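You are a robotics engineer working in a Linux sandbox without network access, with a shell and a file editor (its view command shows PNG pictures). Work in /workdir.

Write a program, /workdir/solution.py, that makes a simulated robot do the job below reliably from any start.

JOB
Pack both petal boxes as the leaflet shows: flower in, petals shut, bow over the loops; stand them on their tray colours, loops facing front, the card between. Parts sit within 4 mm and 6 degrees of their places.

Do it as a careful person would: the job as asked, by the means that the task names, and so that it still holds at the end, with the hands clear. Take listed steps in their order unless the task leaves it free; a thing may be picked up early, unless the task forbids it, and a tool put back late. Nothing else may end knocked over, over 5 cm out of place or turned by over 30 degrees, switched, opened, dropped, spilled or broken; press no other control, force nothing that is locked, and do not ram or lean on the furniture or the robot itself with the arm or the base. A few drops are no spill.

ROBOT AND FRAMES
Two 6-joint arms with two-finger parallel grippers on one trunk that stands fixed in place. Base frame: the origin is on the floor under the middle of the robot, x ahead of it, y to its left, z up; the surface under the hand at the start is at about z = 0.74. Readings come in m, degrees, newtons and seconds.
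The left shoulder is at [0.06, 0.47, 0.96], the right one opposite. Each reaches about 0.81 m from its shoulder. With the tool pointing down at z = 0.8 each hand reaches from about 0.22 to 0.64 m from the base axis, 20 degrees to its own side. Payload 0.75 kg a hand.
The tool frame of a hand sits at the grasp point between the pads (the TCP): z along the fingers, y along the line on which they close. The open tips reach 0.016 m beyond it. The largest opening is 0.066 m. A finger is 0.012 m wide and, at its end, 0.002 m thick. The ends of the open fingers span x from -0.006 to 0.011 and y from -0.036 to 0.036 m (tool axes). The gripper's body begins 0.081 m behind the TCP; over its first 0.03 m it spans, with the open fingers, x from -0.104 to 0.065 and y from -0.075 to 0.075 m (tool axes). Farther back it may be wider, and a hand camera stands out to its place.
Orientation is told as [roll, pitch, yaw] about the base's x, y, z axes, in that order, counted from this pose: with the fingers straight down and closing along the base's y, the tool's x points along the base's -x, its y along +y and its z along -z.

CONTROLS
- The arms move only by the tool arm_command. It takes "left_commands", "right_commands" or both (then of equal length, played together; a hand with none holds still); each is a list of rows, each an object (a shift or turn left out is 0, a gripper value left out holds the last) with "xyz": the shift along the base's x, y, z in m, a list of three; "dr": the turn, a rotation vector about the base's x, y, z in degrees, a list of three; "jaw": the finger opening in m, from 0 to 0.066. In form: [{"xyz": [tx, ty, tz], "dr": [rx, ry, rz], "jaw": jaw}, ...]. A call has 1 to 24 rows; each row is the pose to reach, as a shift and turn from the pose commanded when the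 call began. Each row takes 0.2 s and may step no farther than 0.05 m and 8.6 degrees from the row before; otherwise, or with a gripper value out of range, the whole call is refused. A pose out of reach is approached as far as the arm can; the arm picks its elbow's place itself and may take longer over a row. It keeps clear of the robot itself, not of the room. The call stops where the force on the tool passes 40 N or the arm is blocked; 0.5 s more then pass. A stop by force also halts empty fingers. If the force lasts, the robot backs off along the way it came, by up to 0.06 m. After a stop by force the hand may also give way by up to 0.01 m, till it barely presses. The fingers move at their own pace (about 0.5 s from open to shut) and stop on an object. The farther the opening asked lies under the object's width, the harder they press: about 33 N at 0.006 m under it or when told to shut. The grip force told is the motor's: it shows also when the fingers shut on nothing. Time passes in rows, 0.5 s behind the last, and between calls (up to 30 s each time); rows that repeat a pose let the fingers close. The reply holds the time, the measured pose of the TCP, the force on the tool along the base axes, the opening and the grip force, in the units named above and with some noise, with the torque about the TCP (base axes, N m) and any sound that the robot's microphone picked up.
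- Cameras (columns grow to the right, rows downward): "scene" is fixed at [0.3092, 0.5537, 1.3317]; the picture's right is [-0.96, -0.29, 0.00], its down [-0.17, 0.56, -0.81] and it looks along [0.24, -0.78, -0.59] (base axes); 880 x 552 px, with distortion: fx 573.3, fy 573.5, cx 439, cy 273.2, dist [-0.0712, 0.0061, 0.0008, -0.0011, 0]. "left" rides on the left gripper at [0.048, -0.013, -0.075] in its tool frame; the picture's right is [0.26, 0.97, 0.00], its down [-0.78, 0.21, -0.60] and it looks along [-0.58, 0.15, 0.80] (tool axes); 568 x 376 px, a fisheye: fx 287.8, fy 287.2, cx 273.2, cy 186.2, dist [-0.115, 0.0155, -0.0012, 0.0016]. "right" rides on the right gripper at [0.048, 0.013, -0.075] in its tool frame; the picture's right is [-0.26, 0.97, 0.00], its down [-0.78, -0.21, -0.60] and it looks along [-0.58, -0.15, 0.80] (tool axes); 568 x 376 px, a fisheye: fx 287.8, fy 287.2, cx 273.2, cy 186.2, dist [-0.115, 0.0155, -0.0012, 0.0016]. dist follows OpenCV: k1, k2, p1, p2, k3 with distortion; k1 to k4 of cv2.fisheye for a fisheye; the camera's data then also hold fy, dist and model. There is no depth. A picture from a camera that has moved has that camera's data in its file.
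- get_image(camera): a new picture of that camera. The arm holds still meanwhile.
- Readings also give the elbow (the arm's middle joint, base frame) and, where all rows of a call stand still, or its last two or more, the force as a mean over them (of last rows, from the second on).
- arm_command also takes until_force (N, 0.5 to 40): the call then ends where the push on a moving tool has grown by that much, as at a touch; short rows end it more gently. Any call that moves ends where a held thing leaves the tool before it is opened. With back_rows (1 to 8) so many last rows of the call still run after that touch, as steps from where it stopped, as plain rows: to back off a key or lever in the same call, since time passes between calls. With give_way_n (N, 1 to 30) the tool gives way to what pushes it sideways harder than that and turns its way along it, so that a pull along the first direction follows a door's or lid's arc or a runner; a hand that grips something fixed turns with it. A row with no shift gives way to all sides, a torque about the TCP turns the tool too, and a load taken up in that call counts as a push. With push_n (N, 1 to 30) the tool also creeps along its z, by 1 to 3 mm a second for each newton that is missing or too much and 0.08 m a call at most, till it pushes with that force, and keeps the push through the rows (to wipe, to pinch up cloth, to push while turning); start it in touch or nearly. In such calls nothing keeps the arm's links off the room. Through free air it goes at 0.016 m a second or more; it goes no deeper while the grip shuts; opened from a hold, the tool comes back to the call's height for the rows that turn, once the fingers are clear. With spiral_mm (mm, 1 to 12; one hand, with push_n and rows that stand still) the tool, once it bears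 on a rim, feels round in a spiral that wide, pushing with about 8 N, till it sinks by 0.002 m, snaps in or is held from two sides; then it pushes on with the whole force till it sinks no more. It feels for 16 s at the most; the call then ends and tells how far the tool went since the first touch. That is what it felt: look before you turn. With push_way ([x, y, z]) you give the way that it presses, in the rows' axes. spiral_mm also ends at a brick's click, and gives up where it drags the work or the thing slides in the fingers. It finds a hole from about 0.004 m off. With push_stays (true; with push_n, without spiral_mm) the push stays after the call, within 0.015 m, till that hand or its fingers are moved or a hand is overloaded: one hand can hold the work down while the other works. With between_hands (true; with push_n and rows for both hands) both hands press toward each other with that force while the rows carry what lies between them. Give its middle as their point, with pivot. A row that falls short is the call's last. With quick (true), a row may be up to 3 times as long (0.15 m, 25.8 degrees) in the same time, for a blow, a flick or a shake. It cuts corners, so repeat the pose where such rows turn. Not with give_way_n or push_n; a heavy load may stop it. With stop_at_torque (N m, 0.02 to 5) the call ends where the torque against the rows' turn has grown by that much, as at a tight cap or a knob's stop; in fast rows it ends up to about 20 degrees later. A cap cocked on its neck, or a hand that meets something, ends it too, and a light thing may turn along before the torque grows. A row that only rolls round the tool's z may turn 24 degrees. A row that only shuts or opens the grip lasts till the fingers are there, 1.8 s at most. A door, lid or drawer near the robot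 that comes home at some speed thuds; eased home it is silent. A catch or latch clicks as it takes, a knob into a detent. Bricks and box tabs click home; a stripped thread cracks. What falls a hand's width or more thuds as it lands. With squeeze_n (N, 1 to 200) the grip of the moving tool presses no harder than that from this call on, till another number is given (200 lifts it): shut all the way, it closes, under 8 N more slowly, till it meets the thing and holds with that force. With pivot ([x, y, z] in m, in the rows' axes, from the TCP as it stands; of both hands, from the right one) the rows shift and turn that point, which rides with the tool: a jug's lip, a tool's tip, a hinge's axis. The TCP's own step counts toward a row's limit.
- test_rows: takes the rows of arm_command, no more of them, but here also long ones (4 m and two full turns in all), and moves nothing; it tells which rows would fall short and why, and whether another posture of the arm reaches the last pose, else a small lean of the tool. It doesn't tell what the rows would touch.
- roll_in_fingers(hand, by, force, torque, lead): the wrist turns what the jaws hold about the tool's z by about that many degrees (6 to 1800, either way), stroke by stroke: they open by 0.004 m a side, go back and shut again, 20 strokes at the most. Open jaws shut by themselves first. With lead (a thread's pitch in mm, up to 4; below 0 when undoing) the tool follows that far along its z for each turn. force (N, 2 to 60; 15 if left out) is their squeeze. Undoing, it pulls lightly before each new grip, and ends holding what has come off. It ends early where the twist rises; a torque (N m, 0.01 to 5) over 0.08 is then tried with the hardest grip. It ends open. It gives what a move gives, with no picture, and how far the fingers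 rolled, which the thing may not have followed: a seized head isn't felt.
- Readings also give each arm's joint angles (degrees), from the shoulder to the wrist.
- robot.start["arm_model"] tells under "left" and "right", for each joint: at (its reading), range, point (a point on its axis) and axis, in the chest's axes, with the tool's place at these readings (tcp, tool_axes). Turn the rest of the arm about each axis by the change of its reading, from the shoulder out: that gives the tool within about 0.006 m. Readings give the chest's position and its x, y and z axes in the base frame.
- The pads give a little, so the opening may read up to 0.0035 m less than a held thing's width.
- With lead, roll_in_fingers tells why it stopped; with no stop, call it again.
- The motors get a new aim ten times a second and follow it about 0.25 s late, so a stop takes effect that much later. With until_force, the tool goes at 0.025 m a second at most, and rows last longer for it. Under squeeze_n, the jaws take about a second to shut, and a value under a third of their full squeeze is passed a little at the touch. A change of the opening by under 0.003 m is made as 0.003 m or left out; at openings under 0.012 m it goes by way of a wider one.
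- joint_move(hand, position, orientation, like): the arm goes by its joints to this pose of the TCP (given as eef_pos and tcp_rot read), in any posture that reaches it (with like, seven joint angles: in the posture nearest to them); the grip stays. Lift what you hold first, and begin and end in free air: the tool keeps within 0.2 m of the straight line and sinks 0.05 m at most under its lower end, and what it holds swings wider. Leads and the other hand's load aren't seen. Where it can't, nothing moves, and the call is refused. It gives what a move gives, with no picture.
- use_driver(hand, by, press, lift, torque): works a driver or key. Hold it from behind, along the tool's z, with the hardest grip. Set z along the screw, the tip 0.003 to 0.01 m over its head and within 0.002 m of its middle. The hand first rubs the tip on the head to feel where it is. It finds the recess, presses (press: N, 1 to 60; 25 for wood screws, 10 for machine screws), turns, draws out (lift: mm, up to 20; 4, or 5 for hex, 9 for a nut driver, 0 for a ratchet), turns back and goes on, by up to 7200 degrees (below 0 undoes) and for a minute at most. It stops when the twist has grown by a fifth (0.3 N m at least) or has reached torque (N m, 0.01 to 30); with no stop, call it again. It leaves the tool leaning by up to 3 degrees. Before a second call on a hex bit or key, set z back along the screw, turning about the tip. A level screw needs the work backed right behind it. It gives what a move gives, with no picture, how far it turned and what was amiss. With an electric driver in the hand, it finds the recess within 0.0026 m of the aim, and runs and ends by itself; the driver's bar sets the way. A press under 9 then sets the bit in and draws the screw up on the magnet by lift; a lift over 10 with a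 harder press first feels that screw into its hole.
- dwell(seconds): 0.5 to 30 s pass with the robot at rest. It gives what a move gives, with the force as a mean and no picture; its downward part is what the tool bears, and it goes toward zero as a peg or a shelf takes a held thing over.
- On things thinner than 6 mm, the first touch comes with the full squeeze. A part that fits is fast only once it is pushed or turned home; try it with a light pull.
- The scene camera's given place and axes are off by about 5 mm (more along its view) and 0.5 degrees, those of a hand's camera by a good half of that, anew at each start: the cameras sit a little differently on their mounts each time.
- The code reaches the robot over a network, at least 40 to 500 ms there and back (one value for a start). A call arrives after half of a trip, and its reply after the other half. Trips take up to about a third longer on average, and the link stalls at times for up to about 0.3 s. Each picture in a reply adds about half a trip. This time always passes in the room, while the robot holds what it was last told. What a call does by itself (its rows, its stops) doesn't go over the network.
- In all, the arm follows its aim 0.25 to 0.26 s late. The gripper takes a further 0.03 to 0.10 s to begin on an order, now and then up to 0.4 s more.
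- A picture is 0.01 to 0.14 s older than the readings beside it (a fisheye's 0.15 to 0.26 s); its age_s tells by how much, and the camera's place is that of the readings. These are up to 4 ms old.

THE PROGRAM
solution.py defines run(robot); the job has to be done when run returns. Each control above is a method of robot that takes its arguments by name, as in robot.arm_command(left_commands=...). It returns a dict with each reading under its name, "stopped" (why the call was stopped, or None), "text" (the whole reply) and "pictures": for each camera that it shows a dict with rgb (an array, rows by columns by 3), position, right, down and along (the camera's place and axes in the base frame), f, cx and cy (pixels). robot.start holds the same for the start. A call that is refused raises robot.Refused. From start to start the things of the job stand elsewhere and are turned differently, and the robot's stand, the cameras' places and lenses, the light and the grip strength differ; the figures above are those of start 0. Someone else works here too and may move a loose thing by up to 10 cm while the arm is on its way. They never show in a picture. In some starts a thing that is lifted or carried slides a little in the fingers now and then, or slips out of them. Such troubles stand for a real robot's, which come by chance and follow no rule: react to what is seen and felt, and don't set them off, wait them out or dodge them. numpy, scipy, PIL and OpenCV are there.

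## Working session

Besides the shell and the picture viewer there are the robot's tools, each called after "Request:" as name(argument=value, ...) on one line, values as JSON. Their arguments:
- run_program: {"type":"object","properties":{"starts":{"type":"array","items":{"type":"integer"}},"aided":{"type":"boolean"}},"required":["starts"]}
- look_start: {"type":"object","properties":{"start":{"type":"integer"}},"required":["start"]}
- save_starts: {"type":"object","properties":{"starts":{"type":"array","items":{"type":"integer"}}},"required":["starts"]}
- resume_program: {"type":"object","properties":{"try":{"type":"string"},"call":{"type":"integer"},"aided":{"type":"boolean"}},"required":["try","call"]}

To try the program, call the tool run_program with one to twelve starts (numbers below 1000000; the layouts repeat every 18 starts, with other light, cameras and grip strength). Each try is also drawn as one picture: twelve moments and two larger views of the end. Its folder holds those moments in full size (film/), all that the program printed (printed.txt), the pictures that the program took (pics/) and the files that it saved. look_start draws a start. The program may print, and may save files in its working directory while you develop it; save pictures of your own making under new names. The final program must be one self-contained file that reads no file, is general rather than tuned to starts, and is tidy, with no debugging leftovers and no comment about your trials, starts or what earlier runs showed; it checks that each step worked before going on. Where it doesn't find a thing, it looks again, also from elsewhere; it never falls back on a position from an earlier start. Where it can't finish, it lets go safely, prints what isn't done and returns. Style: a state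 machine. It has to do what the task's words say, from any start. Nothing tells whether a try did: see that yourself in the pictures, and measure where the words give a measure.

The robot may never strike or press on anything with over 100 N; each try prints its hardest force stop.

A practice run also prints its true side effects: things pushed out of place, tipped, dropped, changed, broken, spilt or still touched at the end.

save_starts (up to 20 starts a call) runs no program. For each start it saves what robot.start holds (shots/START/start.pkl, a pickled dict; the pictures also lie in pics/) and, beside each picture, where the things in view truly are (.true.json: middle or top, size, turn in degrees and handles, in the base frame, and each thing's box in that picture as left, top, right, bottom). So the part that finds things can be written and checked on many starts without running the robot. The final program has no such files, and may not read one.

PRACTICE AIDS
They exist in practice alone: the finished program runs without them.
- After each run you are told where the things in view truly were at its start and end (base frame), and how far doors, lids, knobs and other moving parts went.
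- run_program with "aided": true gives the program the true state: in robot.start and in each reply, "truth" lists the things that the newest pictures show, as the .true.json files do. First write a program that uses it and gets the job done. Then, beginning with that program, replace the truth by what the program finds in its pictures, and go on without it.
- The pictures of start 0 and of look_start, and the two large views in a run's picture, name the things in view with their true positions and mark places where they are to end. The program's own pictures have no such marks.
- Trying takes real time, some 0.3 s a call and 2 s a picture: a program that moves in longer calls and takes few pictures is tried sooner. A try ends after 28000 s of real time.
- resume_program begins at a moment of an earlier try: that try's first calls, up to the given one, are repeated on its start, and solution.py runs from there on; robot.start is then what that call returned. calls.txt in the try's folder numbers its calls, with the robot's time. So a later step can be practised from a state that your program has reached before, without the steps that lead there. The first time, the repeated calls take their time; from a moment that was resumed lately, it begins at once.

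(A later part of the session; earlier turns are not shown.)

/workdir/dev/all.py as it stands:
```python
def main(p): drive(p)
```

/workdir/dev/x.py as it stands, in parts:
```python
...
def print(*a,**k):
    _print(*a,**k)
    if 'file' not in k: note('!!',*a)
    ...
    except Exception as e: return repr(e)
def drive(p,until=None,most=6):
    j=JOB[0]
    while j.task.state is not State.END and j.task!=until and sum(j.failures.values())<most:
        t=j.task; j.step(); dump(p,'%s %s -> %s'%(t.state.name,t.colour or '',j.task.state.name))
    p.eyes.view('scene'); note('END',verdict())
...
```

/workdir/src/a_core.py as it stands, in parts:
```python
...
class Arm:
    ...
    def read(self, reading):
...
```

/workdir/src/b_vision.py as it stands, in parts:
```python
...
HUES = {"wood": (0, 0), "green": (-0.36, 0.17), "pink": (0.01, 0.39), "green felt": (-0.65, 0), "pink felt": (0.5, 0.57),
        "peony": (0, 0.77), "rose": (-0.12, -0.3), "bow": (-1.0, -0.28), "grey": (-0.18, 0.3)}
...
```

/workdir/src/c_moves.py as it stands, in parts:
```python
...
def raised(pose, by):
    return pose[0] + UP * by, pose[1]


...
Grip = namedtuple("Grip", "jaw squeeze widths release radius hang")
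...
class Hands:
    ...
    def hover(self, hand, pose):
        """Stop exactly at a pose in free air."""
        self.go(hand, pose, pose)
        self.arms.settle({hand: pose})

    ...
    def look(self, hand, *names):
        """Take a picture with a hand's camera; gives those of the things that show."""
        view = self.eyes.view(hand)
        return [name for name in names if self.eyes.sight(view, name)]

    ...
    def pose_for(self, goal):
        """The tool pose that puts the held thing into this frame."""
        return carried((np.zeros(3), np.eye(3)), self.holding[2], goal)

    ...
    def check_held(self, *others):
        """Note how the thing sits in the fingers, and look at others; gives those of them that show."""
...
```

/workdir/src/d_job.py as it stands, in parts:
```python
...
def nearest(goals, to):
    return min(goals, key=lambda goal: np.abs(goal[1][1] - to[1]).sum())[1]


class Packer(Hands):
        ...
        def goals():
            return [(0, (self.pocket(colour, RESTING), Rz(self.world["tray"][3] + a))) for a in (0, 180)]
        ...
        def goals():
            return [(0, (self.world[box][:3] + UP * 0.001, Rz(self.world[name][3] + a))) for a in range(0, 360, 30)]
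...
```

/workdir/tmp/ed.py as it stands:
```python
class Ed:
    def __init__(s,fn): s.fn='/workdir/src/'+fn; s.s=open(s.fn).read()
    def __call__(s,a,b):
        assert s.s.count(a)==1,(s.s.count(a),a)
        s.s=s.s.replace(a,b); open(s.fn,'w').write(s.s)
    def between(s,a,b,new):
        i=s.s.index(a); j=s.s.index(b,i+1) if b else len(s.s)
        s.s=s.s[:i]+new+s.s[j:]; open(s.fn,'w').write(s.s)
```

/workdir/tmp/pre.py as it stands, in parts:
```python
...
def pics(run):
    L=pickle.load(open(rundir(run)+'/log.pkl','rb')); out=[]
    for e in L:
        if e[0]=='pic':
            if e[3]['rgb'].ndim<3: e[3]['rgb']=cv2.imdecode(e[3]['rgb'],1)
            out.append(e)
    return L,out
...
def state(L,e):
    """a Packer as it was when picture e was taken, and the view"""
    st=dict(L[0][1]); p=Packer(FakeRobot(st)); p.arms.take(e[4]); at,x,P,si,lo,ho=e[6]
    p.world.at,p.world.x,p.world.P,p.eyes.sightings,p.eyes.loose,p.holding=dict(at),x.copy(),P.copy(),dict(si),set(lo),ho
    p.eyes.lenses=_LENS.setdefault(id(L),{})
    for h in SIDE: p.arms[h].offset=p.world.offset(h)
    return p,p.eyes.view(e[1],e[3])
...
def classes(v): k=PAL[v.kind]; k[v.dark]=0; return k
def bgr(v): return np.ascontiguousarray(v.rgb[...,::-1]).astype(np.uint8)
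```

```bash
cd /workdir; grep -E 'box' runs/042_start108/notes.txt | cut -c1-200 | head -40; grep -n -B3 -A12 'box' runs/028*/notes.txt | cut -c1-200 | head -60
```

```text
  c23 l green box: fit 97 sight 79 sur 0 [342.9   1.3 740.3 -27.6   0.   -0.   71.9  72.1  72.6  72.7] true [342   2 740] yaw -27.0 tilt 0.0 [72.0, 72.0, 72.0, 72.0]
!! CLEAR: the grip on the green box is 0 mm wide
  c34 l green box: fit 96 sight 78 sur 1 [342.3  -1.4 740.3 -27.6   0.   -0.   72.2  72.5  72.7  72.9] true [341  -2 740] yaw -27.0 tilt 0.0 [72.0, 72.3, 72.0, 72.5]
  c44 l green box: fit 95 sight 75 sur 1 [298.5 299.4 740.  -44.9   0.   -0.   72.2  68.8  72.2  72.4] true [298 299 740] yaw -44.0 tilt 0.0 [71.7, 68.0, 71.7, 73.1]
  c47 r pink box: fit 70 sight 80 sur 1 [ 365.9 -256.3  740.2   -5.6    0.    -0.    71.7   70.8   71.9   72.4] true [ 367 -254  740] yaw -5.0 tilt 0.0 [72.0, 72.0, 72.0, 72.0]
!! CLEAR: the pink box is not where it was
  c62 r pink box: fit 98 sight 79 sur 1 [ 365.8 -257.3  740.2   -5.7    0.    -0.    72.1   70.8   72.4   72.7] true [ 367 -254  740] yaw -5.0 tilt 0.0 [72.0, 72.0, 72.0, 72.0]
  c72 r pink box: fit 99 sight 78 sur 1 [ 297.8 -300.7  740.    -0.1   -0.    -0.    71.6   72.3   72.2   69.9] true [ 301 -297  740] yaw 0.0 tilt 0.0 [71.3, 72.8, 71.7, 69.1]
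  c100 l green box: fit 99 sight 69 sur 0 [300.1 299.6 740.1 -45.    0.   -0.   71.7  68.   71.9  73.3] true [298 299 740] yaw -44.0 tilt 0.0 [71.7, 68.0, 71.7, 73.1]
  c106 l green box: fit 42 sight 25 sur 1 [327.2  90.1 830.1 -89.8  -0.2  -1.3  71.7  67.   72.   73.3] true [332  90 817] yaw -89.0 tilt 22.0 [71.3, 84.0, 71.3, 73.3]
!! SET_OUT: the green box does not show in the fingers
  c121 l green box: fit 85 sight 71 sur 4 [301.1 300.5 740.  -44.6   0.   -0.   71.3  68.9  71.4  73.7] true [298 300 740] yaw -44.0 tilt 0.0 [71.0, 67.1, 71.0, 73.5]
  c127 l green box: fit 22 sight 26 sur 0 [333.1  89.8 837.9 -89.3  -0.7   0.7  71.3  69.   71.4  73.7] true [347  89 815] yaw -89.0 tilt 29.0 [70.8, 84.0, 70.8, 73.6]
!! SET_OUT: the green box does not show in the fingers
  c143 l green box: fit 97 sight 70 sur 4 [307.4 304.4 740.  -43.7   0.   -0.   71.2  68.9  71.5  71. ] true [304 304 740] yaw -43.0 tilt 0.0 [70.4, 67.8, 70.4, 69.9]
  c149 l green box: fit 30 sight 25 sur 0 [333.3  88.4 834.5 -88.6  -0.5   0.6  71.2  69.   71.5  71. ] true [343  89 817] yaw -89.0 tilt 24.0 [70.2, 84.0, 70.2, 70.1]
!! SET_OUT: the green box does not show in the fingers
  c164 l green box: fit 95 sight 68 sur 3 [312.8 307.8 740.  -43.1   0.   -0.   70.5  69.1  71.   71.2] true [309 308 740] yaw -42.0 tilt 0.0 [69.9, 68.0, 69.9, 70.4]
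  c170 l green box: fit 24 sight 26 sur 0 [332.3  88.7 836.4 -88.9  -0.4   0.3  70.5  69.   71.   71.2] true [344  89 816] yaw -89.0 tilt 28.0 [69.7, 84.0, 69.7, 70.5]
!! SET_OUT: the green box does not show in the fingers
3-== call 57 t 140 tray
4-  c59 l tray: fit 100 sight 100 sur 0 [331.9   2.3 740.  -89.4  -0.    0. ] true [328  -2 749] yaw -90.0 tilt 0.0 
5-  c62 r tray: fit 100 sight 100 sur 0 [331.6   2.5 740.  -89.4  -0.    0. ] true [328  -2 749] yaw -90.0 tilt 0.0 
6:  c65 l green box: fit 95 sight 80 sur 0 [300.2 303.1 740.  135.   -0.    0.1  71.8  67.6  71.8  73.3] true [299 299 740] yaw 135.0 tilt 0.0 [71.6, 67.3, 71.5, 72.7]
7-  c71 l tray: fit 75 sight 23 sur 0 [331.6   2.6 740.  -89.4  -0.    0. ] true [328  -2 749] yaw -90.0 tilt 0.0 
8:  c76 l green box: fit 76 sight 75 sur 2 [329.5  91.6 758.5  90.8  -0.7  -1.1  72.2  67.3  70.5  71.7] true [328  87 756] yaw 90.0 tilt 0.0 [68.8, 67.8, 55.9, 69.1]
9-  c76 l tray: fit 95 sight 100 sur 1 [331.6   2.5 740.  -89.4  -0.1   0. ] true [328  -2 749] yaw -90.0 tilt 0.0 
10-== call 76 t 185 set out
11-  c78 l rose: fit 96 sight 100 sur 0 [259.  175.2 739.8   0.   -0.   -0. ] true [258 172 755] yaw -19.0 tilt 0.0 
12:  c84 l green box: fit 64 sight 62 sur 5 [330.   92.7 757.8  90.5  -0.5   0.5  70.9  69.8  67.3  69.5] true [328  87 756] yaw 89.0 tilt 0.0 [72.9, 67.8, 55.9, 69.1]
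13-  c84 l rose: fit 73 sight 90 sur 1 [329.8  93.9 791.5   0.1   0.1   0.1] true [328  89 807] yaw -19.0 tilt 0.0 
14:  c89 l green box: fit 91 sight 95 sur 11 [330.3  92.6 757.7  89.9   0.2   0.8  72.6  69.   61.2  68.8] true [328  87 756] yaw 89.0 tilt 0.0 [70.7, 67.8, 55.7, 69.1]
15-  c89 l rose: fit 100 sight 100 sur 1 [328.2  94.9 758.7  -0.    0.2  -0. ] true [326  89 771] yaw -19.0 tilt 0.0 
16-  c91 l rose: fit 100 sight 100 sur 0 [328.1  94.8 758.7  -0.    0.2  -0. ] true [326  89 771] yaw -19.0 tilt 0.0 
17:  c97 l green box: fit 84 sight 60 sur 2 [330.8  92.1 757.8  89.9   0.2   0.8  72.3  69.1  60.   68.7] true [328  87 756] yaw 89.0 tilt 0.0 [70.3, 67.9, 55.7, 69.1]
18-  c97 l rose: fit 62 sight 89 sur 1 [332.2  92.3 782.1  -0.1   0.   -0. ] true [329  88 798] yaw -18.0 tilt 0.0 
19:  c102 l green box: fit 96 sight 94 sur 3 [330.9  91.9 757.7  89.9   0.4   0.7  72.   68.6  58.7  68.8] true [328  87 756] yaw 90.0 tilt 0.0 [69.9, 67.6, 55.6, 69.0]
20-  c102 l rose: fit 100 sight 100 sur 0 [329.3  93.4 759.2  -0.3  -0.2  -0.1] true [327  88 771] yaw -18.0 tilt 0.0 
21-  c104 l rose: fit 96 sight 100 sur 1 [329.3  93.5 759.   -0.3  -0.2  -0.1] true [327  88 771] yaw -18.0 tilt 0.0 
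22:  c110 l green box: fit 72 sight 63 sur 2 [331.4  91.5 757.9  90.1   0.3   0.7  71.4  68.2  58.4  68.7] true [328  87 756] yaw 90.0 tilt 0.0 [66.2, 65.1, 55.6, 67.2]
23-  c110 l rose: fit 59 sight 90 sur 1 [332.6  92.4 781.7  -0.7   0.2  -0.1] true [330  88 796] yaw -18.0 tilt 0.0 
24:  c115 l green box: fit 85 sight 93 sur 3 [331.4  91.4 757.8  90.1   0.4   0.5  70.8  67.5  57.6  68.6] true [328  87 755] yaw 90.0 tilt 0.0 [65.7, 64.7, 55.6, 66.2]
25-  c115 l rose: fit 96 sight 100 sur 0 [330.9  92.2 759.5  -0.3  -0.2  -0.2] true [328  88 771] yaw -18.0 tilt 0.0 
26-== call 115 t 243 flower
27:  c117 l green box: fit 98 sight 98 sur 1 [331.6  91.3 757.9  90.2   0.4   0.5  70.8  67.1  57.4  68.4] true [328  87 755] yaw 90.0 tilt 0.0 [65.7, 64.7, 55.6, 66.2]
28:  c121 l green box: fit 93 sight 100 sur 4 [331.4  92.1 749.1  90.7   0.1   0.   12.   20.1  17.1  17.7] true [328  89 748] yaw 90.0 tilt 0.0 [10.2, 19.5, 17.3, 17.0]
29-true [329  89 763] yaw -18.0 tilt 0.0 
30-== call 121 t 255 sunk
31:  c124 r pink box: fit 100 sight 68 sur 1 [ 375.9 -275.9  740.  -134.7    0.     0.1   71.5   73.2   71.8   69.5] true [ 369 -280  740] yaw 45.0 tilt 0.0 [71.4, 69.2, 71.3, 72.7]
32-  c130 r tray: fit 100 sight 36 sur 0 [332.1   1.7 740.1 -89.4  -0.1   0. ] true [328  -2 749] yaw -90.0 tilt 0.0 
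33:  c135 r pink box: fit 100 sight 69 sur 1 [332.8 -87.7 759.  -89.8  -0.2  -0.5  71.5  70.4  71.9  69.8] true [329 -92 756] yaw 90.0 tilt 0.0 [69.8, 70.0, 64.9, 68.6]
34-  c135 r tray: fit 0 sight 20 sur 0 [332.1   1.6 740.1 -89.4  -0.1   0. ] true [328  -2 749] yaw -90.0 tilt 0.0 
35-== call 135 t 285 set out
36-  c137 r peony: fit 81 sight 100 sur 1 [ 400.3 -393.7  739.9   -0.     0.     0. ] true [ 394 -398  750] yaw -135.0 tilt 0.0 
37:  c143 r pink box: fit 92 sight 62 sur 4 [332.9 -87.4 758.6 -89.6   0.    0.5  66.8  69.4  71.2  70.1] true [329 -92 756] yaw 90.0 tilt 0.0 [69.8, 70.0, 64.9, 68.6]
38-  c143 r peony: fit 50 sight 54 sur 0 [332.7 -88.2 830.5   0.2   0.2   0.1] true [329 -92 839] yaw -136.0 tilt 0.0 
39:  c148 r pink box: fit 97 sight 73 sur 2 [333.2 -87.5 758.6 -89.7   0.2   0.4  66.   69.4  71.2  70.3] true [329 -92 756] yaw 90.0 tilt 0.0 [69.0, 70.0, 64.3, 68.6]
40-  c148 r peony: fit 86 sight 100 sur 0 [332.6 -88.3 760.2  -0.2   0.2  -0.2] true [329 -92 767] yaw -137.0 tilt 0.0 
41-== call 148 t 311 flower
42:  c150 r pink box: fit 100 sight 93 sur 1 [333.6 -87.4 758.5 -89.7   0.3   0.4  65.9  69.2  70.9  70.6] true [329 -92 756] yaw 90.0 tilt 0.0 [69.0, 70.0, 64.3, 68.6]
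43:  c154 r pink box: fit 78 sight 92 sur 3 [333.6 -88.  750.6 -89.2  -0.1   0.5  15.4  15.3  19.5  19.2] true [329 -92 749] yaw 90.0 tilt 0.0 [19.3, 28.1, 15.5, 14.8]
44-true [329 -92 760] yaw -136.0 tilt 0.0 
45-== call 154 t 324 sunk
```

```bash
cd /workdir; cat > tmp/v1.py <<'E'
exec(open('/workdir/tmp/pre.py').read())
L,P=pics('042_start108')
out=[]
for e in P:
    if e[2].split()[0] in('c47','c106'):
        p,v=state(L,e); out+= [np.hstack([bgr(v),classes(v)])]
cv2.imwrite('tmp/s.png',np.vstack(out))
E
python3 tmp/v1.py
```

```text
Traceback (most recent call last):
  File "/workdir/tmp/v1.py", line 2, in <module>
    L,P=pics('042_start108')
        ~~~~^^^^^^^^^^^^^^^^
  File "<string>", line 24, in pics
  File "/workdir/dev/sheet.py", line 12, in rundir
    return sorted(glob.glob(f'/workdir/runs/{int(n):03d}_start{s or "*"}'))[0]
                                             ~~~^^^
ValueError: invalid literal for int() with base 10: '042_start108'
```

View /workdir/tmp/s.png

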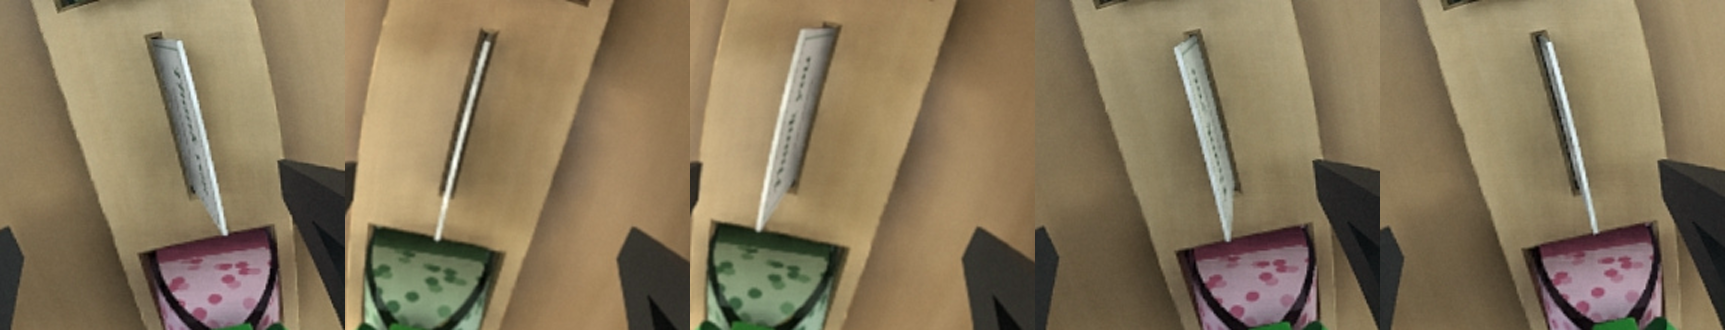

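```bash
cd /workdir; sed -n 8,13p dev/sheet.py; sed -i "s/pics('042_start108')/pics('42:108')/" tmp/v1.py; python3 tmp/v1.py
```

```text
    if scale!=1: g=cv2.resize(g,None,fx=scale,fy=scale,interpolation=cv2.INTER_CUBIC if scale>1 else cv2.INTER_AREA)
    cv2.imwrite(fn,g)
def rundir(a):
    n,_,s=a.partition(':')
    return sorted(glob.glob(f'/workdir/runs/{int(n):03d}_start{s or "*"}'))[0]
if __name__=='__main__':
```

View /workdir/tmp/s.png

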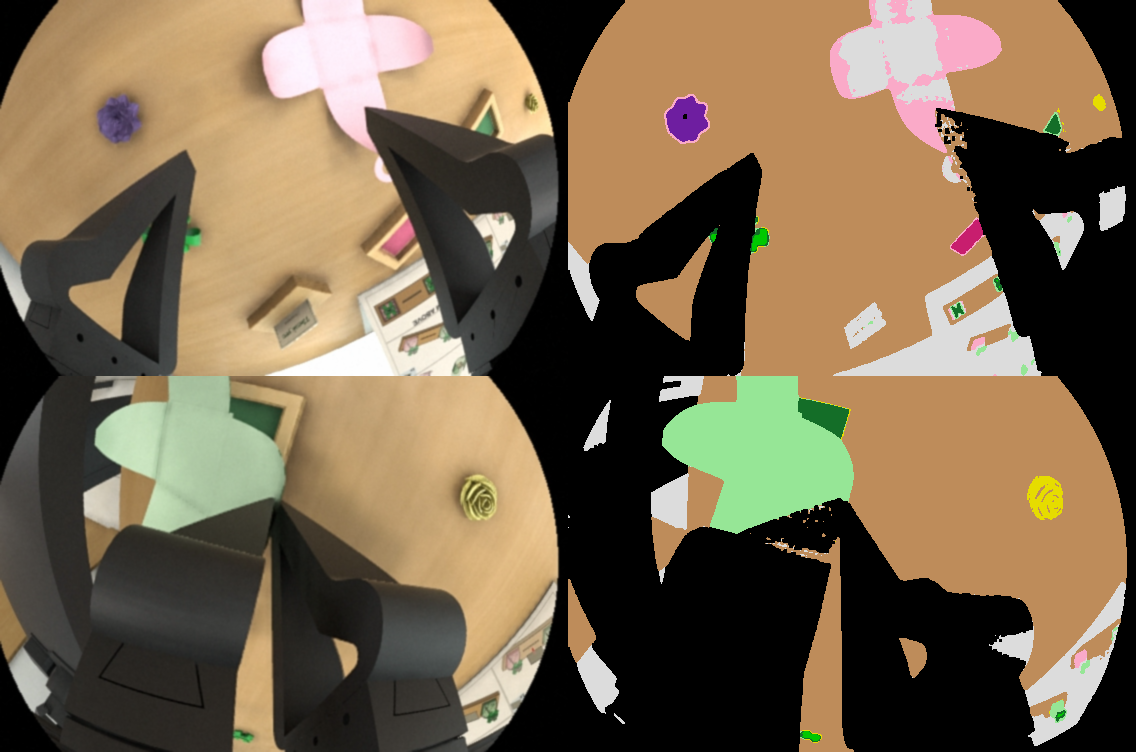

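```bash
cd /workdir; cat > tmp/v2.py <<'E'
exec(open('/workdir/tmp/pre.py').read())
L,P=pics('42:108')
for e in P:
    if e[2].split()[0] in('c47',):
        p,v=state(L,e); print('wood',v.wood)
        for (x,y) in[(335,50),(290,65),(400,45),(350,90),(355,115),(325,10),(330,355),(430,310),(250,200),(295,325)]:
            print((x,y),v.rgb[y,x],v.hue[y,x],list(HUES)[v.kind[y,x]])
E
python3 tmp/v2.py
```

```text
wood [ 0.19 -0.34  5.14]
(335, 50) [253.76 239.76 250.89] [-0.13  0.38] grey
(290, 65) [254.42 240.01 250.37] [-0.13  0.38] grey
(400, 45) [254.72 224.66 235.54] [-0.07  0.39] pink
(350, 90) [254.02 236.11 247.42] [-0.12  0.39] grey
(355, 115) [254.55 223.84 233.19] [-0.06  0.38] pink
(325, 10) [252.35 229.91 241.89] [-0.1   0.39] pink
(330, 355) [254.14 254.81 254.15] [-0.19  0.34] grey
(430, 310) [183.82 177.63 165.08] [-0.16  0.27] grey
(250, 200) [212.75 178.39 128.21] [-0.02  0.02] wood
(295, 325) [131.02 125.18 101.83] [-0.15  0.14] grey
```

```bash
cd /workdir; cat > tmp/edit.py <<'E'
exec(open('/workdir/tmp/ed.py').read())
e=Ed('b_vision.py')
e("""        self.kind = ((self.hue[:, :, None] - np.float32(list(HUES.values()))) ** 2).sum(-1).argmin(-1)
""","""        glare = (self.rgb > 248).astype(np.float32)     # an overexposed channel gives only a bound
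        miss, bias = self.hue[:, :, None] - np.float32(list(HUES.values())), glare[..., 1:2] - glare[..., ::2]
        self.kind = (np.where(miss * bias[:, :, None] > 0, 0.25 * miss, miss) ** 2).sum(-1).argmin(-1)
""")
e=Ed('c_moves.py')
e('"box": Grip(0.02, 10, (0.0001, 0.004)','"box": Grip(0.02, 10, (-1, 0.004)')
e('"card": Grip(0.024, 10, (0.0001, 0.005)','"card": Grip(0.024, 10, (-1, 0.005)')
e=Ed('d_job.py')
e("""            self.check_held("tray")
            place = self.pose_for(nearest(goals(), transfer.goal))
            self.hover(hand, raised(place, 0.03))""","""            self.look(hand, "tray")
            place = self.pose_for(nearest(goals(), transfer.goal))
            self.hover(hand, raised(place, 0.03))""")
E
python3 tmp/edit.py; python3 tmp/v2.py | head -4; sed -i 's/def drive(p,until=None,most=6)/def drive(p,until=None,most=5)/' dev/x.py; ./mk.sh dev/all.py
```

```text
wood [ 0.19 -0.34  5.14]
(335, 50) [253.76 239.76 250.89] [-0.13  0.38] pink
(290, 65) [254.42 240.01 250.37] [-0.13  0.38] pink
(400, 45) [254.72 224.66 235.54] [-0.07  0.39] pink
```

Request:
run_program(starts=[108,109,110,111], aided=true)

```text
start 108: the program ran to its end; ended at 843 s after 522 calls; force stops 0; side effects: none; picture: runs/043_start108/film.png
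truly, at the start (base frame, m): wooden favour tray middle [0.557, -0.152, 0.749], turned -61.0 degrees; green favour box middle [0.342, 0.002, 0.74], turned -27.0 degrees; yellow wax rose middle [0.522, 0.126, 0.755], turned 118.0 degrees; ribbon bow middle [0.312, 0.101, 0.746], turned 142.0 degrees; pink favour box middle [0.367, -0.254, 0.74], turned -5.0 degrees; purple wax peony middle [0.341, -0.43, 0.75], turned 173.0 degrees; ribbon bow middle [0.454, -0.452, 0.746], turned 91.0 degrees; greeting card middle [0.631, -0.399, 0.773], turned -58.0 degrees; green box front loop petal middle [0.292, 0.028, 0.757], turned to 72.0 degrees (shut 0.0, open 70.0); green box right petal middle [0.319, -0.043, 0.752], turned to 72.0 degrees (shut 0.0, open 70.0); green box back loop petal middle [0.393, -0.024, 0.757], turned to 72.0 degrees (shut 0.0, open 70.0); green box left petal middle [0.365, 0.047, 0.752], turned to 72.0 degrees (shut 0.0, open 70.0); pink box left petal middle [0.372, -0.204, 0.752], turned to 72.0 degrees (shut 0.0, open 70.0); pink box front loop petal middle [0.311, -0.249, 0.757], turned to 72.0 degrees (shut 0.0, open 70.0); pink box right petal middle [0.363, -0.304, 0.752], turned to 72.0 degrees (shut 0.0, open 70.0); pink box back loop petal middle [0.424, -0.259, 0.757], turned to 72.0 degrees (shut 0.0, open 70.0)
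truly, at the end (base frame, m): wooden favour tray middle [0.336, 0.001, 0.749], turned -89.0 degrees; green favour box middle [0.335, 0.09, 0.746], turned -86.0 degrees; yellow wax rose middle [0.335, 0.09, 0.762], turned 121.0 degrees; ribbon bow middle [0.335, 0.089, 0.81], turned 94.0 degrees; pink favour box middle [0.336, -0.089, 0.746], turned 90.0 degrees; purple wax peony middle [0.338, -0.087, 0.757], turned 169.0 degrees; ribbon bow middle [0.355, -0.092, 0.819], turned 91.0 degrees; greeting card middle [0.631, -0.399, 0.773], turned -58.0 degrees; brass finial middle [0.289, 0.48, 0.755], turned -90.0 degrees; green wax tablet middle [0.409, 0.475, 0.785], turned -90.0 degrees; yellow wax tablet middle [0.409, 0.555, 0.785], turned -90.0 degrees; card holder middle [0.631, -0.399, 0.75], turned -58.0 degrees; pink wax tablet middle [0.489, 0.475, 0.785], turned -90.0 degrees; tablet holder middle [0.449, 0.515, 0.75], turned -90.0 degrees; blue wax tablet middle [0.489, 0.555, 0.785], turned -90.0 degrees; pink box front loop petal middle [0.336, -0.116, 0.78], turned to 9.0 degrees (shut 0.0, open 70.0)
truly, parts that move: green box front loop petal turns from 0 (shut) to 70 (open) degrees: 72 at the start, -0 to 72 on the way, -0 at the end; green box right petal turns from 0 (shut) to 70 (open) degrees: 72 at the start, -0 to 74.4 on the way, 9.9 at the end; green box back loop petal turns from 0 (shut) to 70 (open) degrees: 72 at the start, -0 to 72 on the way, -0 at the end; green box left petal turns from 0 (shut) to 70 (open) degrees: 72 at the start, -0 to 84 on the way, 4.6 at the end; pink box left petal turns from 0 (shut) to 70 (open) degrees: 72 at the start, -0 to 81.1 on the way, 4.3 at the end; pink box front loop petal turns from 0 (shut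) to 70 (open) degrees: 72 at the start, -0 to 72 on the way, 9 at the end; pink box right petal turns from 0 (shut) to 70 (open) degrees: 72 at the start, -0 to 84 on the way, 20 at the end; pink box back loop petal turns from 0 (shut) to 70 (open) degrees: 72 at the start, -0 to 72 on the way, 5.6 at the end
BOW: the bow does not sit on the pink box
BOW: a move was stopped: stopped in row 9 (right hand): the held thing left the tool; the commanded pose is now the measured one
BOW: the first bow is not where it was
SURVEY: not found: first bow
SURVEY: not found: first bow

start 109: the program ran to its end; ended at 1205 s after 901 calls; force stops 0; side effects: none; picture: runs/043_start109/film.png
truly, at the start (base frame, m): wooden favour tray middle [0.492, -0.032, 0.749], turned -88.0 degrees; green favour box middle [0.292, 0.112, 0.74], turned 114.0 degrees; yellow wax rose middle [0.465, 0.148, 0.755], turned 100.0 degrees; ribbon bow middle [0.297, 0.232, 0.746], turned -26.0 degrees; pink favour box middle [0.36, -0.079, 0.74], turned -93.0 degrees; purple wax peony middle [0.218, -0.264, 0.75], turned 77.0 degrees; ribbon bow middle [0.267, -0.403, 0.746], turned 141.0 degrees; greeting card middle [0.415, -0.261, 0.773], turned -78.0 degrees; card holder middle [0.415, -0.261, 0.75], turned -78.0 degrees; green box front loop petal middle [0.315, 0.06, 0.757], turned to 72.1 degrees (shut 0.0, open 70.0); green box left petal middle [0.246, 0.091, 0.752], turned to 72.2 degrees (shut 0.0, open 70.0); pink box front loop petal middle [0.363, -0.022, 0.757], turned to 72.1 degrees (shut 0.0, open 70.0); pink box back loop petal middle [0.357, -0.136, 0.757], turned to 72.1 degrees (shut 0.0, open 70.0); green box right petal middle [0.338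, 0.133, 0.752], turned to 72.2 degrees (shut 0.0, open 70.0); green box back loop petal middle [0.269, 0.164, 0.757], turned to 72.1 degrees (shut 0.0, open 70.0); pink box right petal middle [0.309, -0.076, 0.752], turned to 72.2 degrees (shut 0.0, open 70.0)
truly, at the end (base frame, m): wooden favour tray middle [0.334, -0.002, 0.749], turned -93.0 degrees; green favour box middle [0.338, 0.088, 0.746], turned 1.0 degrees; yellow wax rose middle [0.34, 0.087, 0.762], turned 10.0 degrees; ribbon bow middle [0.34, 0.088, 0.81], turned -179.0 degrees; pink favour box middle [0.33, -0.092, 0.746], turned 173.0 degrees; ribbon bow middle [0.331, -0.092, 0.81], turned -7.0 degrees; greeting card middle [0.415, -0.261, 0.773], turned -78.0 degrees; card holder middle [0.415, -0.261, 0.75], turned -78.0 degrees; pink box left petal middle [0.327, -0.118, 0.772], turned to 4.4 degrees (shut 0.0, open 70.0); pink box front loop petal middle [0.351, -0.094, 0.779], turned to -0.0 degrees (shut 0.0, open 70.0); pink box back loop petal middle [0.308, -0.089, 0.779], turned to -0.0 degrees (shut 0.0, open 70.0); green wax tablet middle [0.359, 0.575, 0.785], turned -90.0 degrees; brass finial middle [0.239, 0.58, 0.755], turned -90.0 degrees; pink box right petal middle [0.333, -0.065, 0.772], turned to 5.4 degrees (shut 0.0, open 70.0); pink wax tablet middle [0.439, 0.575, 0.785], turned -90.0 degrees; yellow wax tablet middle [0.359, 0.655, 0.785], turned -90.0 degrees
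truly, parts that move: green box front loop petal turns from 0 (shut) to 70 (open) degrees: 72.1 at the start, -0 to 72.3 on the way, -0 at the end; green box left petal turns from 0 (shut) to 70 (open) degrees: 72.2 at the start, -0 to 75.3 on the way, 4.6 at the end; pink box front loop petal turns from 0 (shut) to 70 (open) degrees: 72.1 at the start, -0 to 72.1 on the way, -0 at the end; pink box back loop petal turns from 0 (shut) to 70 (open) degrees: 72.1 at the start, -0 to 72.1 on the way, -0 at the end; green box right petal turns from 0 (shut) to 70 (open) degrees: 72.2 at the start, -0 to 84 on the way, 5.2 at the end; green box back loop petal turns from 0 (shut) to 70 (open) degrees: 72.1 at the start, -0 to 72.2 on the way, -0 at the end; pink box right petal turns from 0 (shut) to 70 (open) degrees: 72.2 at the start, -0 to 84 on the way, 5.4 at the end; pink box left petal turns from 0 (shut) to 70 (open) degrees: 72.2 at the start, -0 to 73.4 on the way, 4.4 at the end
CARD: the card is not where it was
CARD: the card is not where it was
CARD: the card is not where it was
CARD: the card is not where it was
CARD: the card is not where it was

start 110: the program ran to its end; ended at 1928 s after 1613 calls; force stops 0; side effects: none; picture: runs/043_start110/film.png
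truly, at the start (base frame, m): wooden favour tray middle [0.494, -0.03, 0.749], turned -90.0 degrees; green favour box middle [0.343, 0.115, 0.74], turned 18.0 degrees; yellow wax rose middle [0.437, 0.32, 0.755], turned 142.0 degrees; ribbon bow middle [0.369, 0.027, 0.746], turned -159.0 degrees; pink favour box middle [0.303, -0.093, 0.74], turned 171.0 degrees; purple wax peony middle [0.377, -0.043, 0.75], turned 18.0 degrees; ribbon bow middle [0.287, -0.26, 0.746], turned -86.0 degrees; greeting card middle [0.477, -0.262, 0.773], turned -110.0 degrees; green box front loop petal middle [0.288, 0.097, 0.757], turned to 72.1 degrees (shut 0.0, open 70.0); green box back loop petal middle [0.397, 0.132, 0.757], turned to 72.1 degrees (shut 0.0, open 70.0); green box left petal middle [0.327, 0.163, 0.752], turned to 72.2 degrees (shut 0.0, open 70.0); green box right petal middle [0.358, 0.067, 0.752], turned to 72.2 degrees (shut 0.0, open 70.0); pink box left petal middle [0.296, -0.143, 0.752], turned to 72.2 degrees (shut 0.0, open 70.0); pink box front loop petal middle [0.36, -0.102, 0.757], turned to 72.1 degrees (shut 0.0, open 70.0); pink box back loop petal middle [0.247, -0.085, 0.757], turned to 72.1 degrees (shut 0.0, open 70.0); pink box right petal middle [0.311, -0.043, 0.752], turned to 72.2 degrees (shut 0.0, open 70.0)
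truly, at the end (base frame, m): wooden favour tray middle [0.337, -0.001, 0.749], turned -97.0 degrees; green favour box middle [0.347, 0.088, 0.746], turned -93.0 degrees; yellow wax rose middle [0.346, 0.088, 0.762], turned 145.0 degrees; ribbon bow middle [0.301, 0.424, 0.746], turned -159.0 degrees; pink favour box middle [0.327, -0.09, 0.746], turned -101.0 degrees; purple wax peony middle [0.333, -0.088, 0.757], turned 1.0 degrees; ribbon bow middle [0.287, -0.26, 0.746], turned -86.0 degrees; greeting card middle [0.477, -0.262, 0.773], turned -110.0 degrees; green box front loop petal middle [0.348, 0.111, 0.78], turned to 1.6 degrees (shut 0.0, open 70.0); green box back loop petal middle [0.345, 0.066, 0.78], turned to 2.9 degrees (shut 0.0, open 70.0); green box right petal middle [0.32, 0.09, 0.772], turned to 4.4 degrees (shut 0.0, open 70.0); pink box back loop petal middle [0.323, -0.112, 0.779], turned to 0.3 degrees (shut 0.0, open 70.0); green box left petal middle [0.375, 0.087, 0.772], turned to 9.6 degrees (shut 0.0, open 70.0); pink box front loop petal middle [0.33, -0.069, 0.779], turned to 0.2 degrees (shut 0.0, open 70.0); pink box left petal middle [0.353, -0.095, 0.772], turned to 5.0 degrees (shut 0.0, open 70.0); pink box right petal middle [0.3, -0.086, 0.772], turned to 5.1 degrees (shut 0.0, open 70.0)
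truly, parts that move: green box front loop petal turns from 0 (shut) to 70 (open) degrees: 72.1 at the start, -0 to 72.1 on the way, 1.6 at the end; green box back loop petal turns from 0 (shut) to 70 (open) degrees: 72.1 at the start, -0 to 72.1 on the way, 2.9 at the end; green box left petal turns from 0 (shut) to 70 (open) degrees: 72.2 at the start, -0 to 84 on the way, 9.6 at the end; green box right petal turns from 0 (shut) to 70 (open) degrees: 72.2 at the start, -0 to 72.5 on the way, 4.4 at the end; pink box left petal turns from 0 (shut) to 70 (open) degrees: 72.2 at the start, -0 to 84 on the way, 5 at the end; pink box front loop petal turns from 0 (shut) to 70 (open) degrees: 72.1 at the start, -0 to 72.1 on the way, 0.2 at the end; pink box back loop petal turns from 0 (shut) to 70 (open) degrees: 72.1 at the start, -0 to 72.1 on the way, 0.3 at the end; pink box right petal turns from 0 (shut) to 70 (open) degrees: 72.2 at the start, -0 to 73.7 on the way, 5.1 at the end
SHUT: the petals do not stay shut
SHUT: the petals do not stay shut
SHUT: the petals do not stay shut
SHUT: the petals do not stay shut
SHUT: the petals do not stay shut

start 111: the program ran to its end; ended at 951 s after 566 calls; force stops 0; side effects: none; picture: runs/043_start111/film.png
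truly, at the start (base frame, m): wooden favour tray middle [0.494, -0.023, 0.749], turned -95.0 degrees; green favour box middle [0.306, 0.024, 0.74], turned -69.0 degrees; yellow wax rose middle [0.447, 0.285, 0.755], turned -87.0 degrees; ribbon bow middle [0.355, 0.15, 0.746], turned -103.0 degrees; pink favour box middle [0.377, -0.151, 0.74], turned -25.0 degrees; purple wax peony middle [0.427, -0.308, 0.75], turned -86.0 degrees; ribbon bow middle [0.291, -0.333, 0.746], turned 29.0 degrees; greeting card middle [0.512, -0.321, 0.773], turned -96.0 degrees; green box front loop petal middle [0.285, 0.077, 0.757], turned to 72.1 degrees (shut 0.0, open 70.0); green box left petal middle [0.353, 0.042, 0.752], turned to 72.2 degrees (shut 0.0, open 70.0); pink box right petal middle [0.355, -0.197, 0.752], turned to 72.2 degrees (shut 0.0, open 70.0); pink box back loop petal middle [0.428, -0.175, 0.757], turned to 72.1 degrees (shut 0.0, open 70.0); green box right petal middle [0.259, 0.006, 0.752], turned to 72.2 degrees (shut 0.0, open 70.0); green box back loop petal middle [0.326, -0.029, 0.757], turned to 72.1 degrees (shut 0.0, open 70.0); pink box front loop petal middle [0.325, -0.127, 0.757], turned to 72.1 degrees (shut 0.0, open 70.0); pink box left petal middle [0.398, -0.106, 0.752], turned to 72.2 degrees (shut 0.0, open 70.0)
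truly, at the end (base frame, m): wooden favour tray middle [0.333, 0.002, 0.749], turned -90.0 degrees; green favour box middle [0.333, 0.092, 0.746], turned -176.0 degrees; yellow wax rose middle [0.332, 0.092, 0.762], turned -171.0 degrees; ribbon bow middle [0.334, 0.092, 0.81], turned -176.0 degrees; pink favour box middle [0.333, -0.088, 0.746], turned 176.0 degrees; purple wax peony middle [0.332, -0.087, 0.757], turned 1.0 degrees; ribbon bow middle [0.335, -0.088, 0.81], turned 176.0 degrees; greeting card middle [0.332, 0.001, 0.771], turned -90.0 degrees; green wax tablet middle [0.359, 0.575, 0.785], turned -90.0 degrees; brass finial middle [0.239, 0.58, 0.755], turned -90.0 degrees; pink wax tablet middle [0.439, 0.575, 0.785], turned -90.0 degrees; yellow wax tablet middle [0.359, 0.655, 0.785], turned -90.0 degrees; tablet holder middle [0.399, 0.615, 0.75], turned -90.0 degrees; blue wax tablet middle [0.439, 0.655, 0.785], turned -90.0 degrees; card holder middle [0.511, -0.321, 0.75], turned -97.0 degrees; green box right petal middle [0.331, 0.118, 0.772], turned to 4.9 degrees (shut 0.0, open 70.0)
truly, parts that move: green box front loop petal turns from 0 (shut) to 70 (open) degrees: 72.1 at the start, -0 to 72.1 on the way, -0 at the end; green box left petal turns from 0 (shut) to 70 (open) degrees: 72.2 at the start, -0 to 84 on the way, 5.4 at the end; pink box right petal turns from 0 (shut) to 70 (open) degrees: 72.2 at the start, -0 to 84 on the way, 4.9 at the end; pink box back loop petal turns from 0 (shut) to 70 (open) degrees: 72.1 at the start, -0 to 72.1 on the way, -0 at the end; green box right petal turns from 0 (shut) to 70 (open) degrees: 72.2 at the start, -0 to 72.6 on the way, 4.9 at the end; green box back loop petal turns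 from 0 (shut) to 70 (open) degrees: 72.1 at the start, -0 to 72.1 on the way, -0 at the end; pink box front loop petal turns from 0 (shut) to 70 (open) degrees: 72.1 at the start, -0 to 72.1 on the way, -0 at the end; pink box left petal turns from 0 (shut) to 70 (open) degrees: 72.2 at the start, -0 to 73.2 on the way, 4.8 at the end
CHECK: the card had leant over
CHECK: the card had leant over
```

```bash
cd /workdir; cat > dev/sum.sh <<'E'
#!/bin/bash
# dev/sum.sh RUN : troubles and verdict of each start
for d in /workdir/runs/$1_start*; do echo "=== $(basename $d) $(grep '^== call' $d/notes.txt | tail -1 | cut -c3-40)"; grep -E '^(!!|END|  call|Traceback)' $d/notes.txt | cut -c1-${2:-330} | uniq -c | sed 's/^ *//'; done
E
chmod +x dev/sum.sh; dev/sum.sh 043; grep '^==' runs/043_start111/notes.txt | awk '{printf "%s:%s:%s ", $8,$3,$5}'
```

```text
=== 043_start108  call 521 t 842 real 2397 SURVEY  -> R
1 !! BOW: the bow does not sit on the pink box
1   call 467 stopped stopped in row 9 (right hand): the held thing left the tool; the commanded pose is now the measured one {'stopped in row 9 (right hand)': 'the held thing left the tool; the commanded pose is now the measured one'}
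1 !! BOW: a move was stopped: stopped in row 9 (right hand): the held thing left the tool; the commanded pose is now the measured one
1 !! BOW: the first bow is not where it was
2 !! SURVEY: not found: first bow
1 END tray [0.336, 0.001] -89 | g [1, 1] z6 yaw -87 tilt 0 [-0.0, 4.6, -0.0, 9.9] fl [0, 0] z16 t0 bow [1, 0] z64 y0 t4 | p [0, -2] z6 yaw 89 tilt 0 [5.6, 4.3, 9.0, 20.0] fl [-2, 2] z11 t0 bow [3, 19] z73 y1 t69 | card [405, 288] z33 y31 t0
=== 043_start109  call 900 t 1204 real 3147 CARD  -> FI
5 !! CARD: the card is not where it was
1 END tray [0.334, -0.002] -93 | g [0, -1] z6 yaw 4 tilt 0 [-0.0, 4.6, -0.0, 5.2] fl [1, 2] z16 t0 bow [0, 2] z64 y0 t4 | p [0, 1] z6 yaw -4 tilt 0 [-0.0, 4.4, -0.0, 5.4] fl [-2, -5] z11 t0 bow [0, 1] z64 y0 t4 | card [254, 94] z33 y15 t0
=== 043_start110  call 1612 t 1927 real 4342 SHUT  -> F
5 !! SHUT: the petals do not stay shut
1 END tray [0.337, -0.001] -97 | g [0, -1] z6 yaw -86 tilt 0 [2.9, 9.6, 1.6, 4.4] fl [0, -1] z16 t0 bow [-328, -87] z0 y-66 t0 | p [0, 1] z6 yaw 86 tilt 0 [0.3, 5.0, 0.2, 5.1] fl [-3, 6] z11 t0 bow [174, -19] z0 y15 t0 | card [242, 171] z33 y-13 t0
=== 043_start111  call 565 t 950 real 2658 FINISH  -> E
2 !! CHECK: the card had leant over
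1 END tray [0.333, 0.002] -90 | g [0, 0] z6 yaw 4 tilt 0 [-0.0, 5.4, -0.0, 4.9] fl [0, -1] z16 t0 bow [0, 1] z64 y0 t4 | p [0, 0] z6 yaw -4 tilt 0 [-0.0, 4.8, -0.0, 4.9] fl [-1, -1] z11 t0 bow [0, 2] z64 y0 t4 | card [1, -1] z31 y0 t2
WAKE:2:5 SURVEY:20:50 CLEAR:71:156 FETCH_TRAY:82:185 SET_OUT:97:214 FLOWER:111:236 SINK:118:252 SET_OUT:135:285 FLOWER:152:314 SINK:159:330 SHUT:317:515 BOW:338:557 BOW:358:593 STAND:374:625 STAND:388:656 RESHUT:404:680 CARD:421:715 UPRIGHT:429:732 TIGHTEN:500:826 CHECK:508:843 RECOVER:512:852 SURVEY:513:852 CLEAR:513:852 TIGHTEN:528:878 CHECK:536:896 RECOVER:540:905 SURVEY:541:905 CLEAR:541:905 TIGHTEN:558:933 CHECK:561:942 FINISH:565:950 
```

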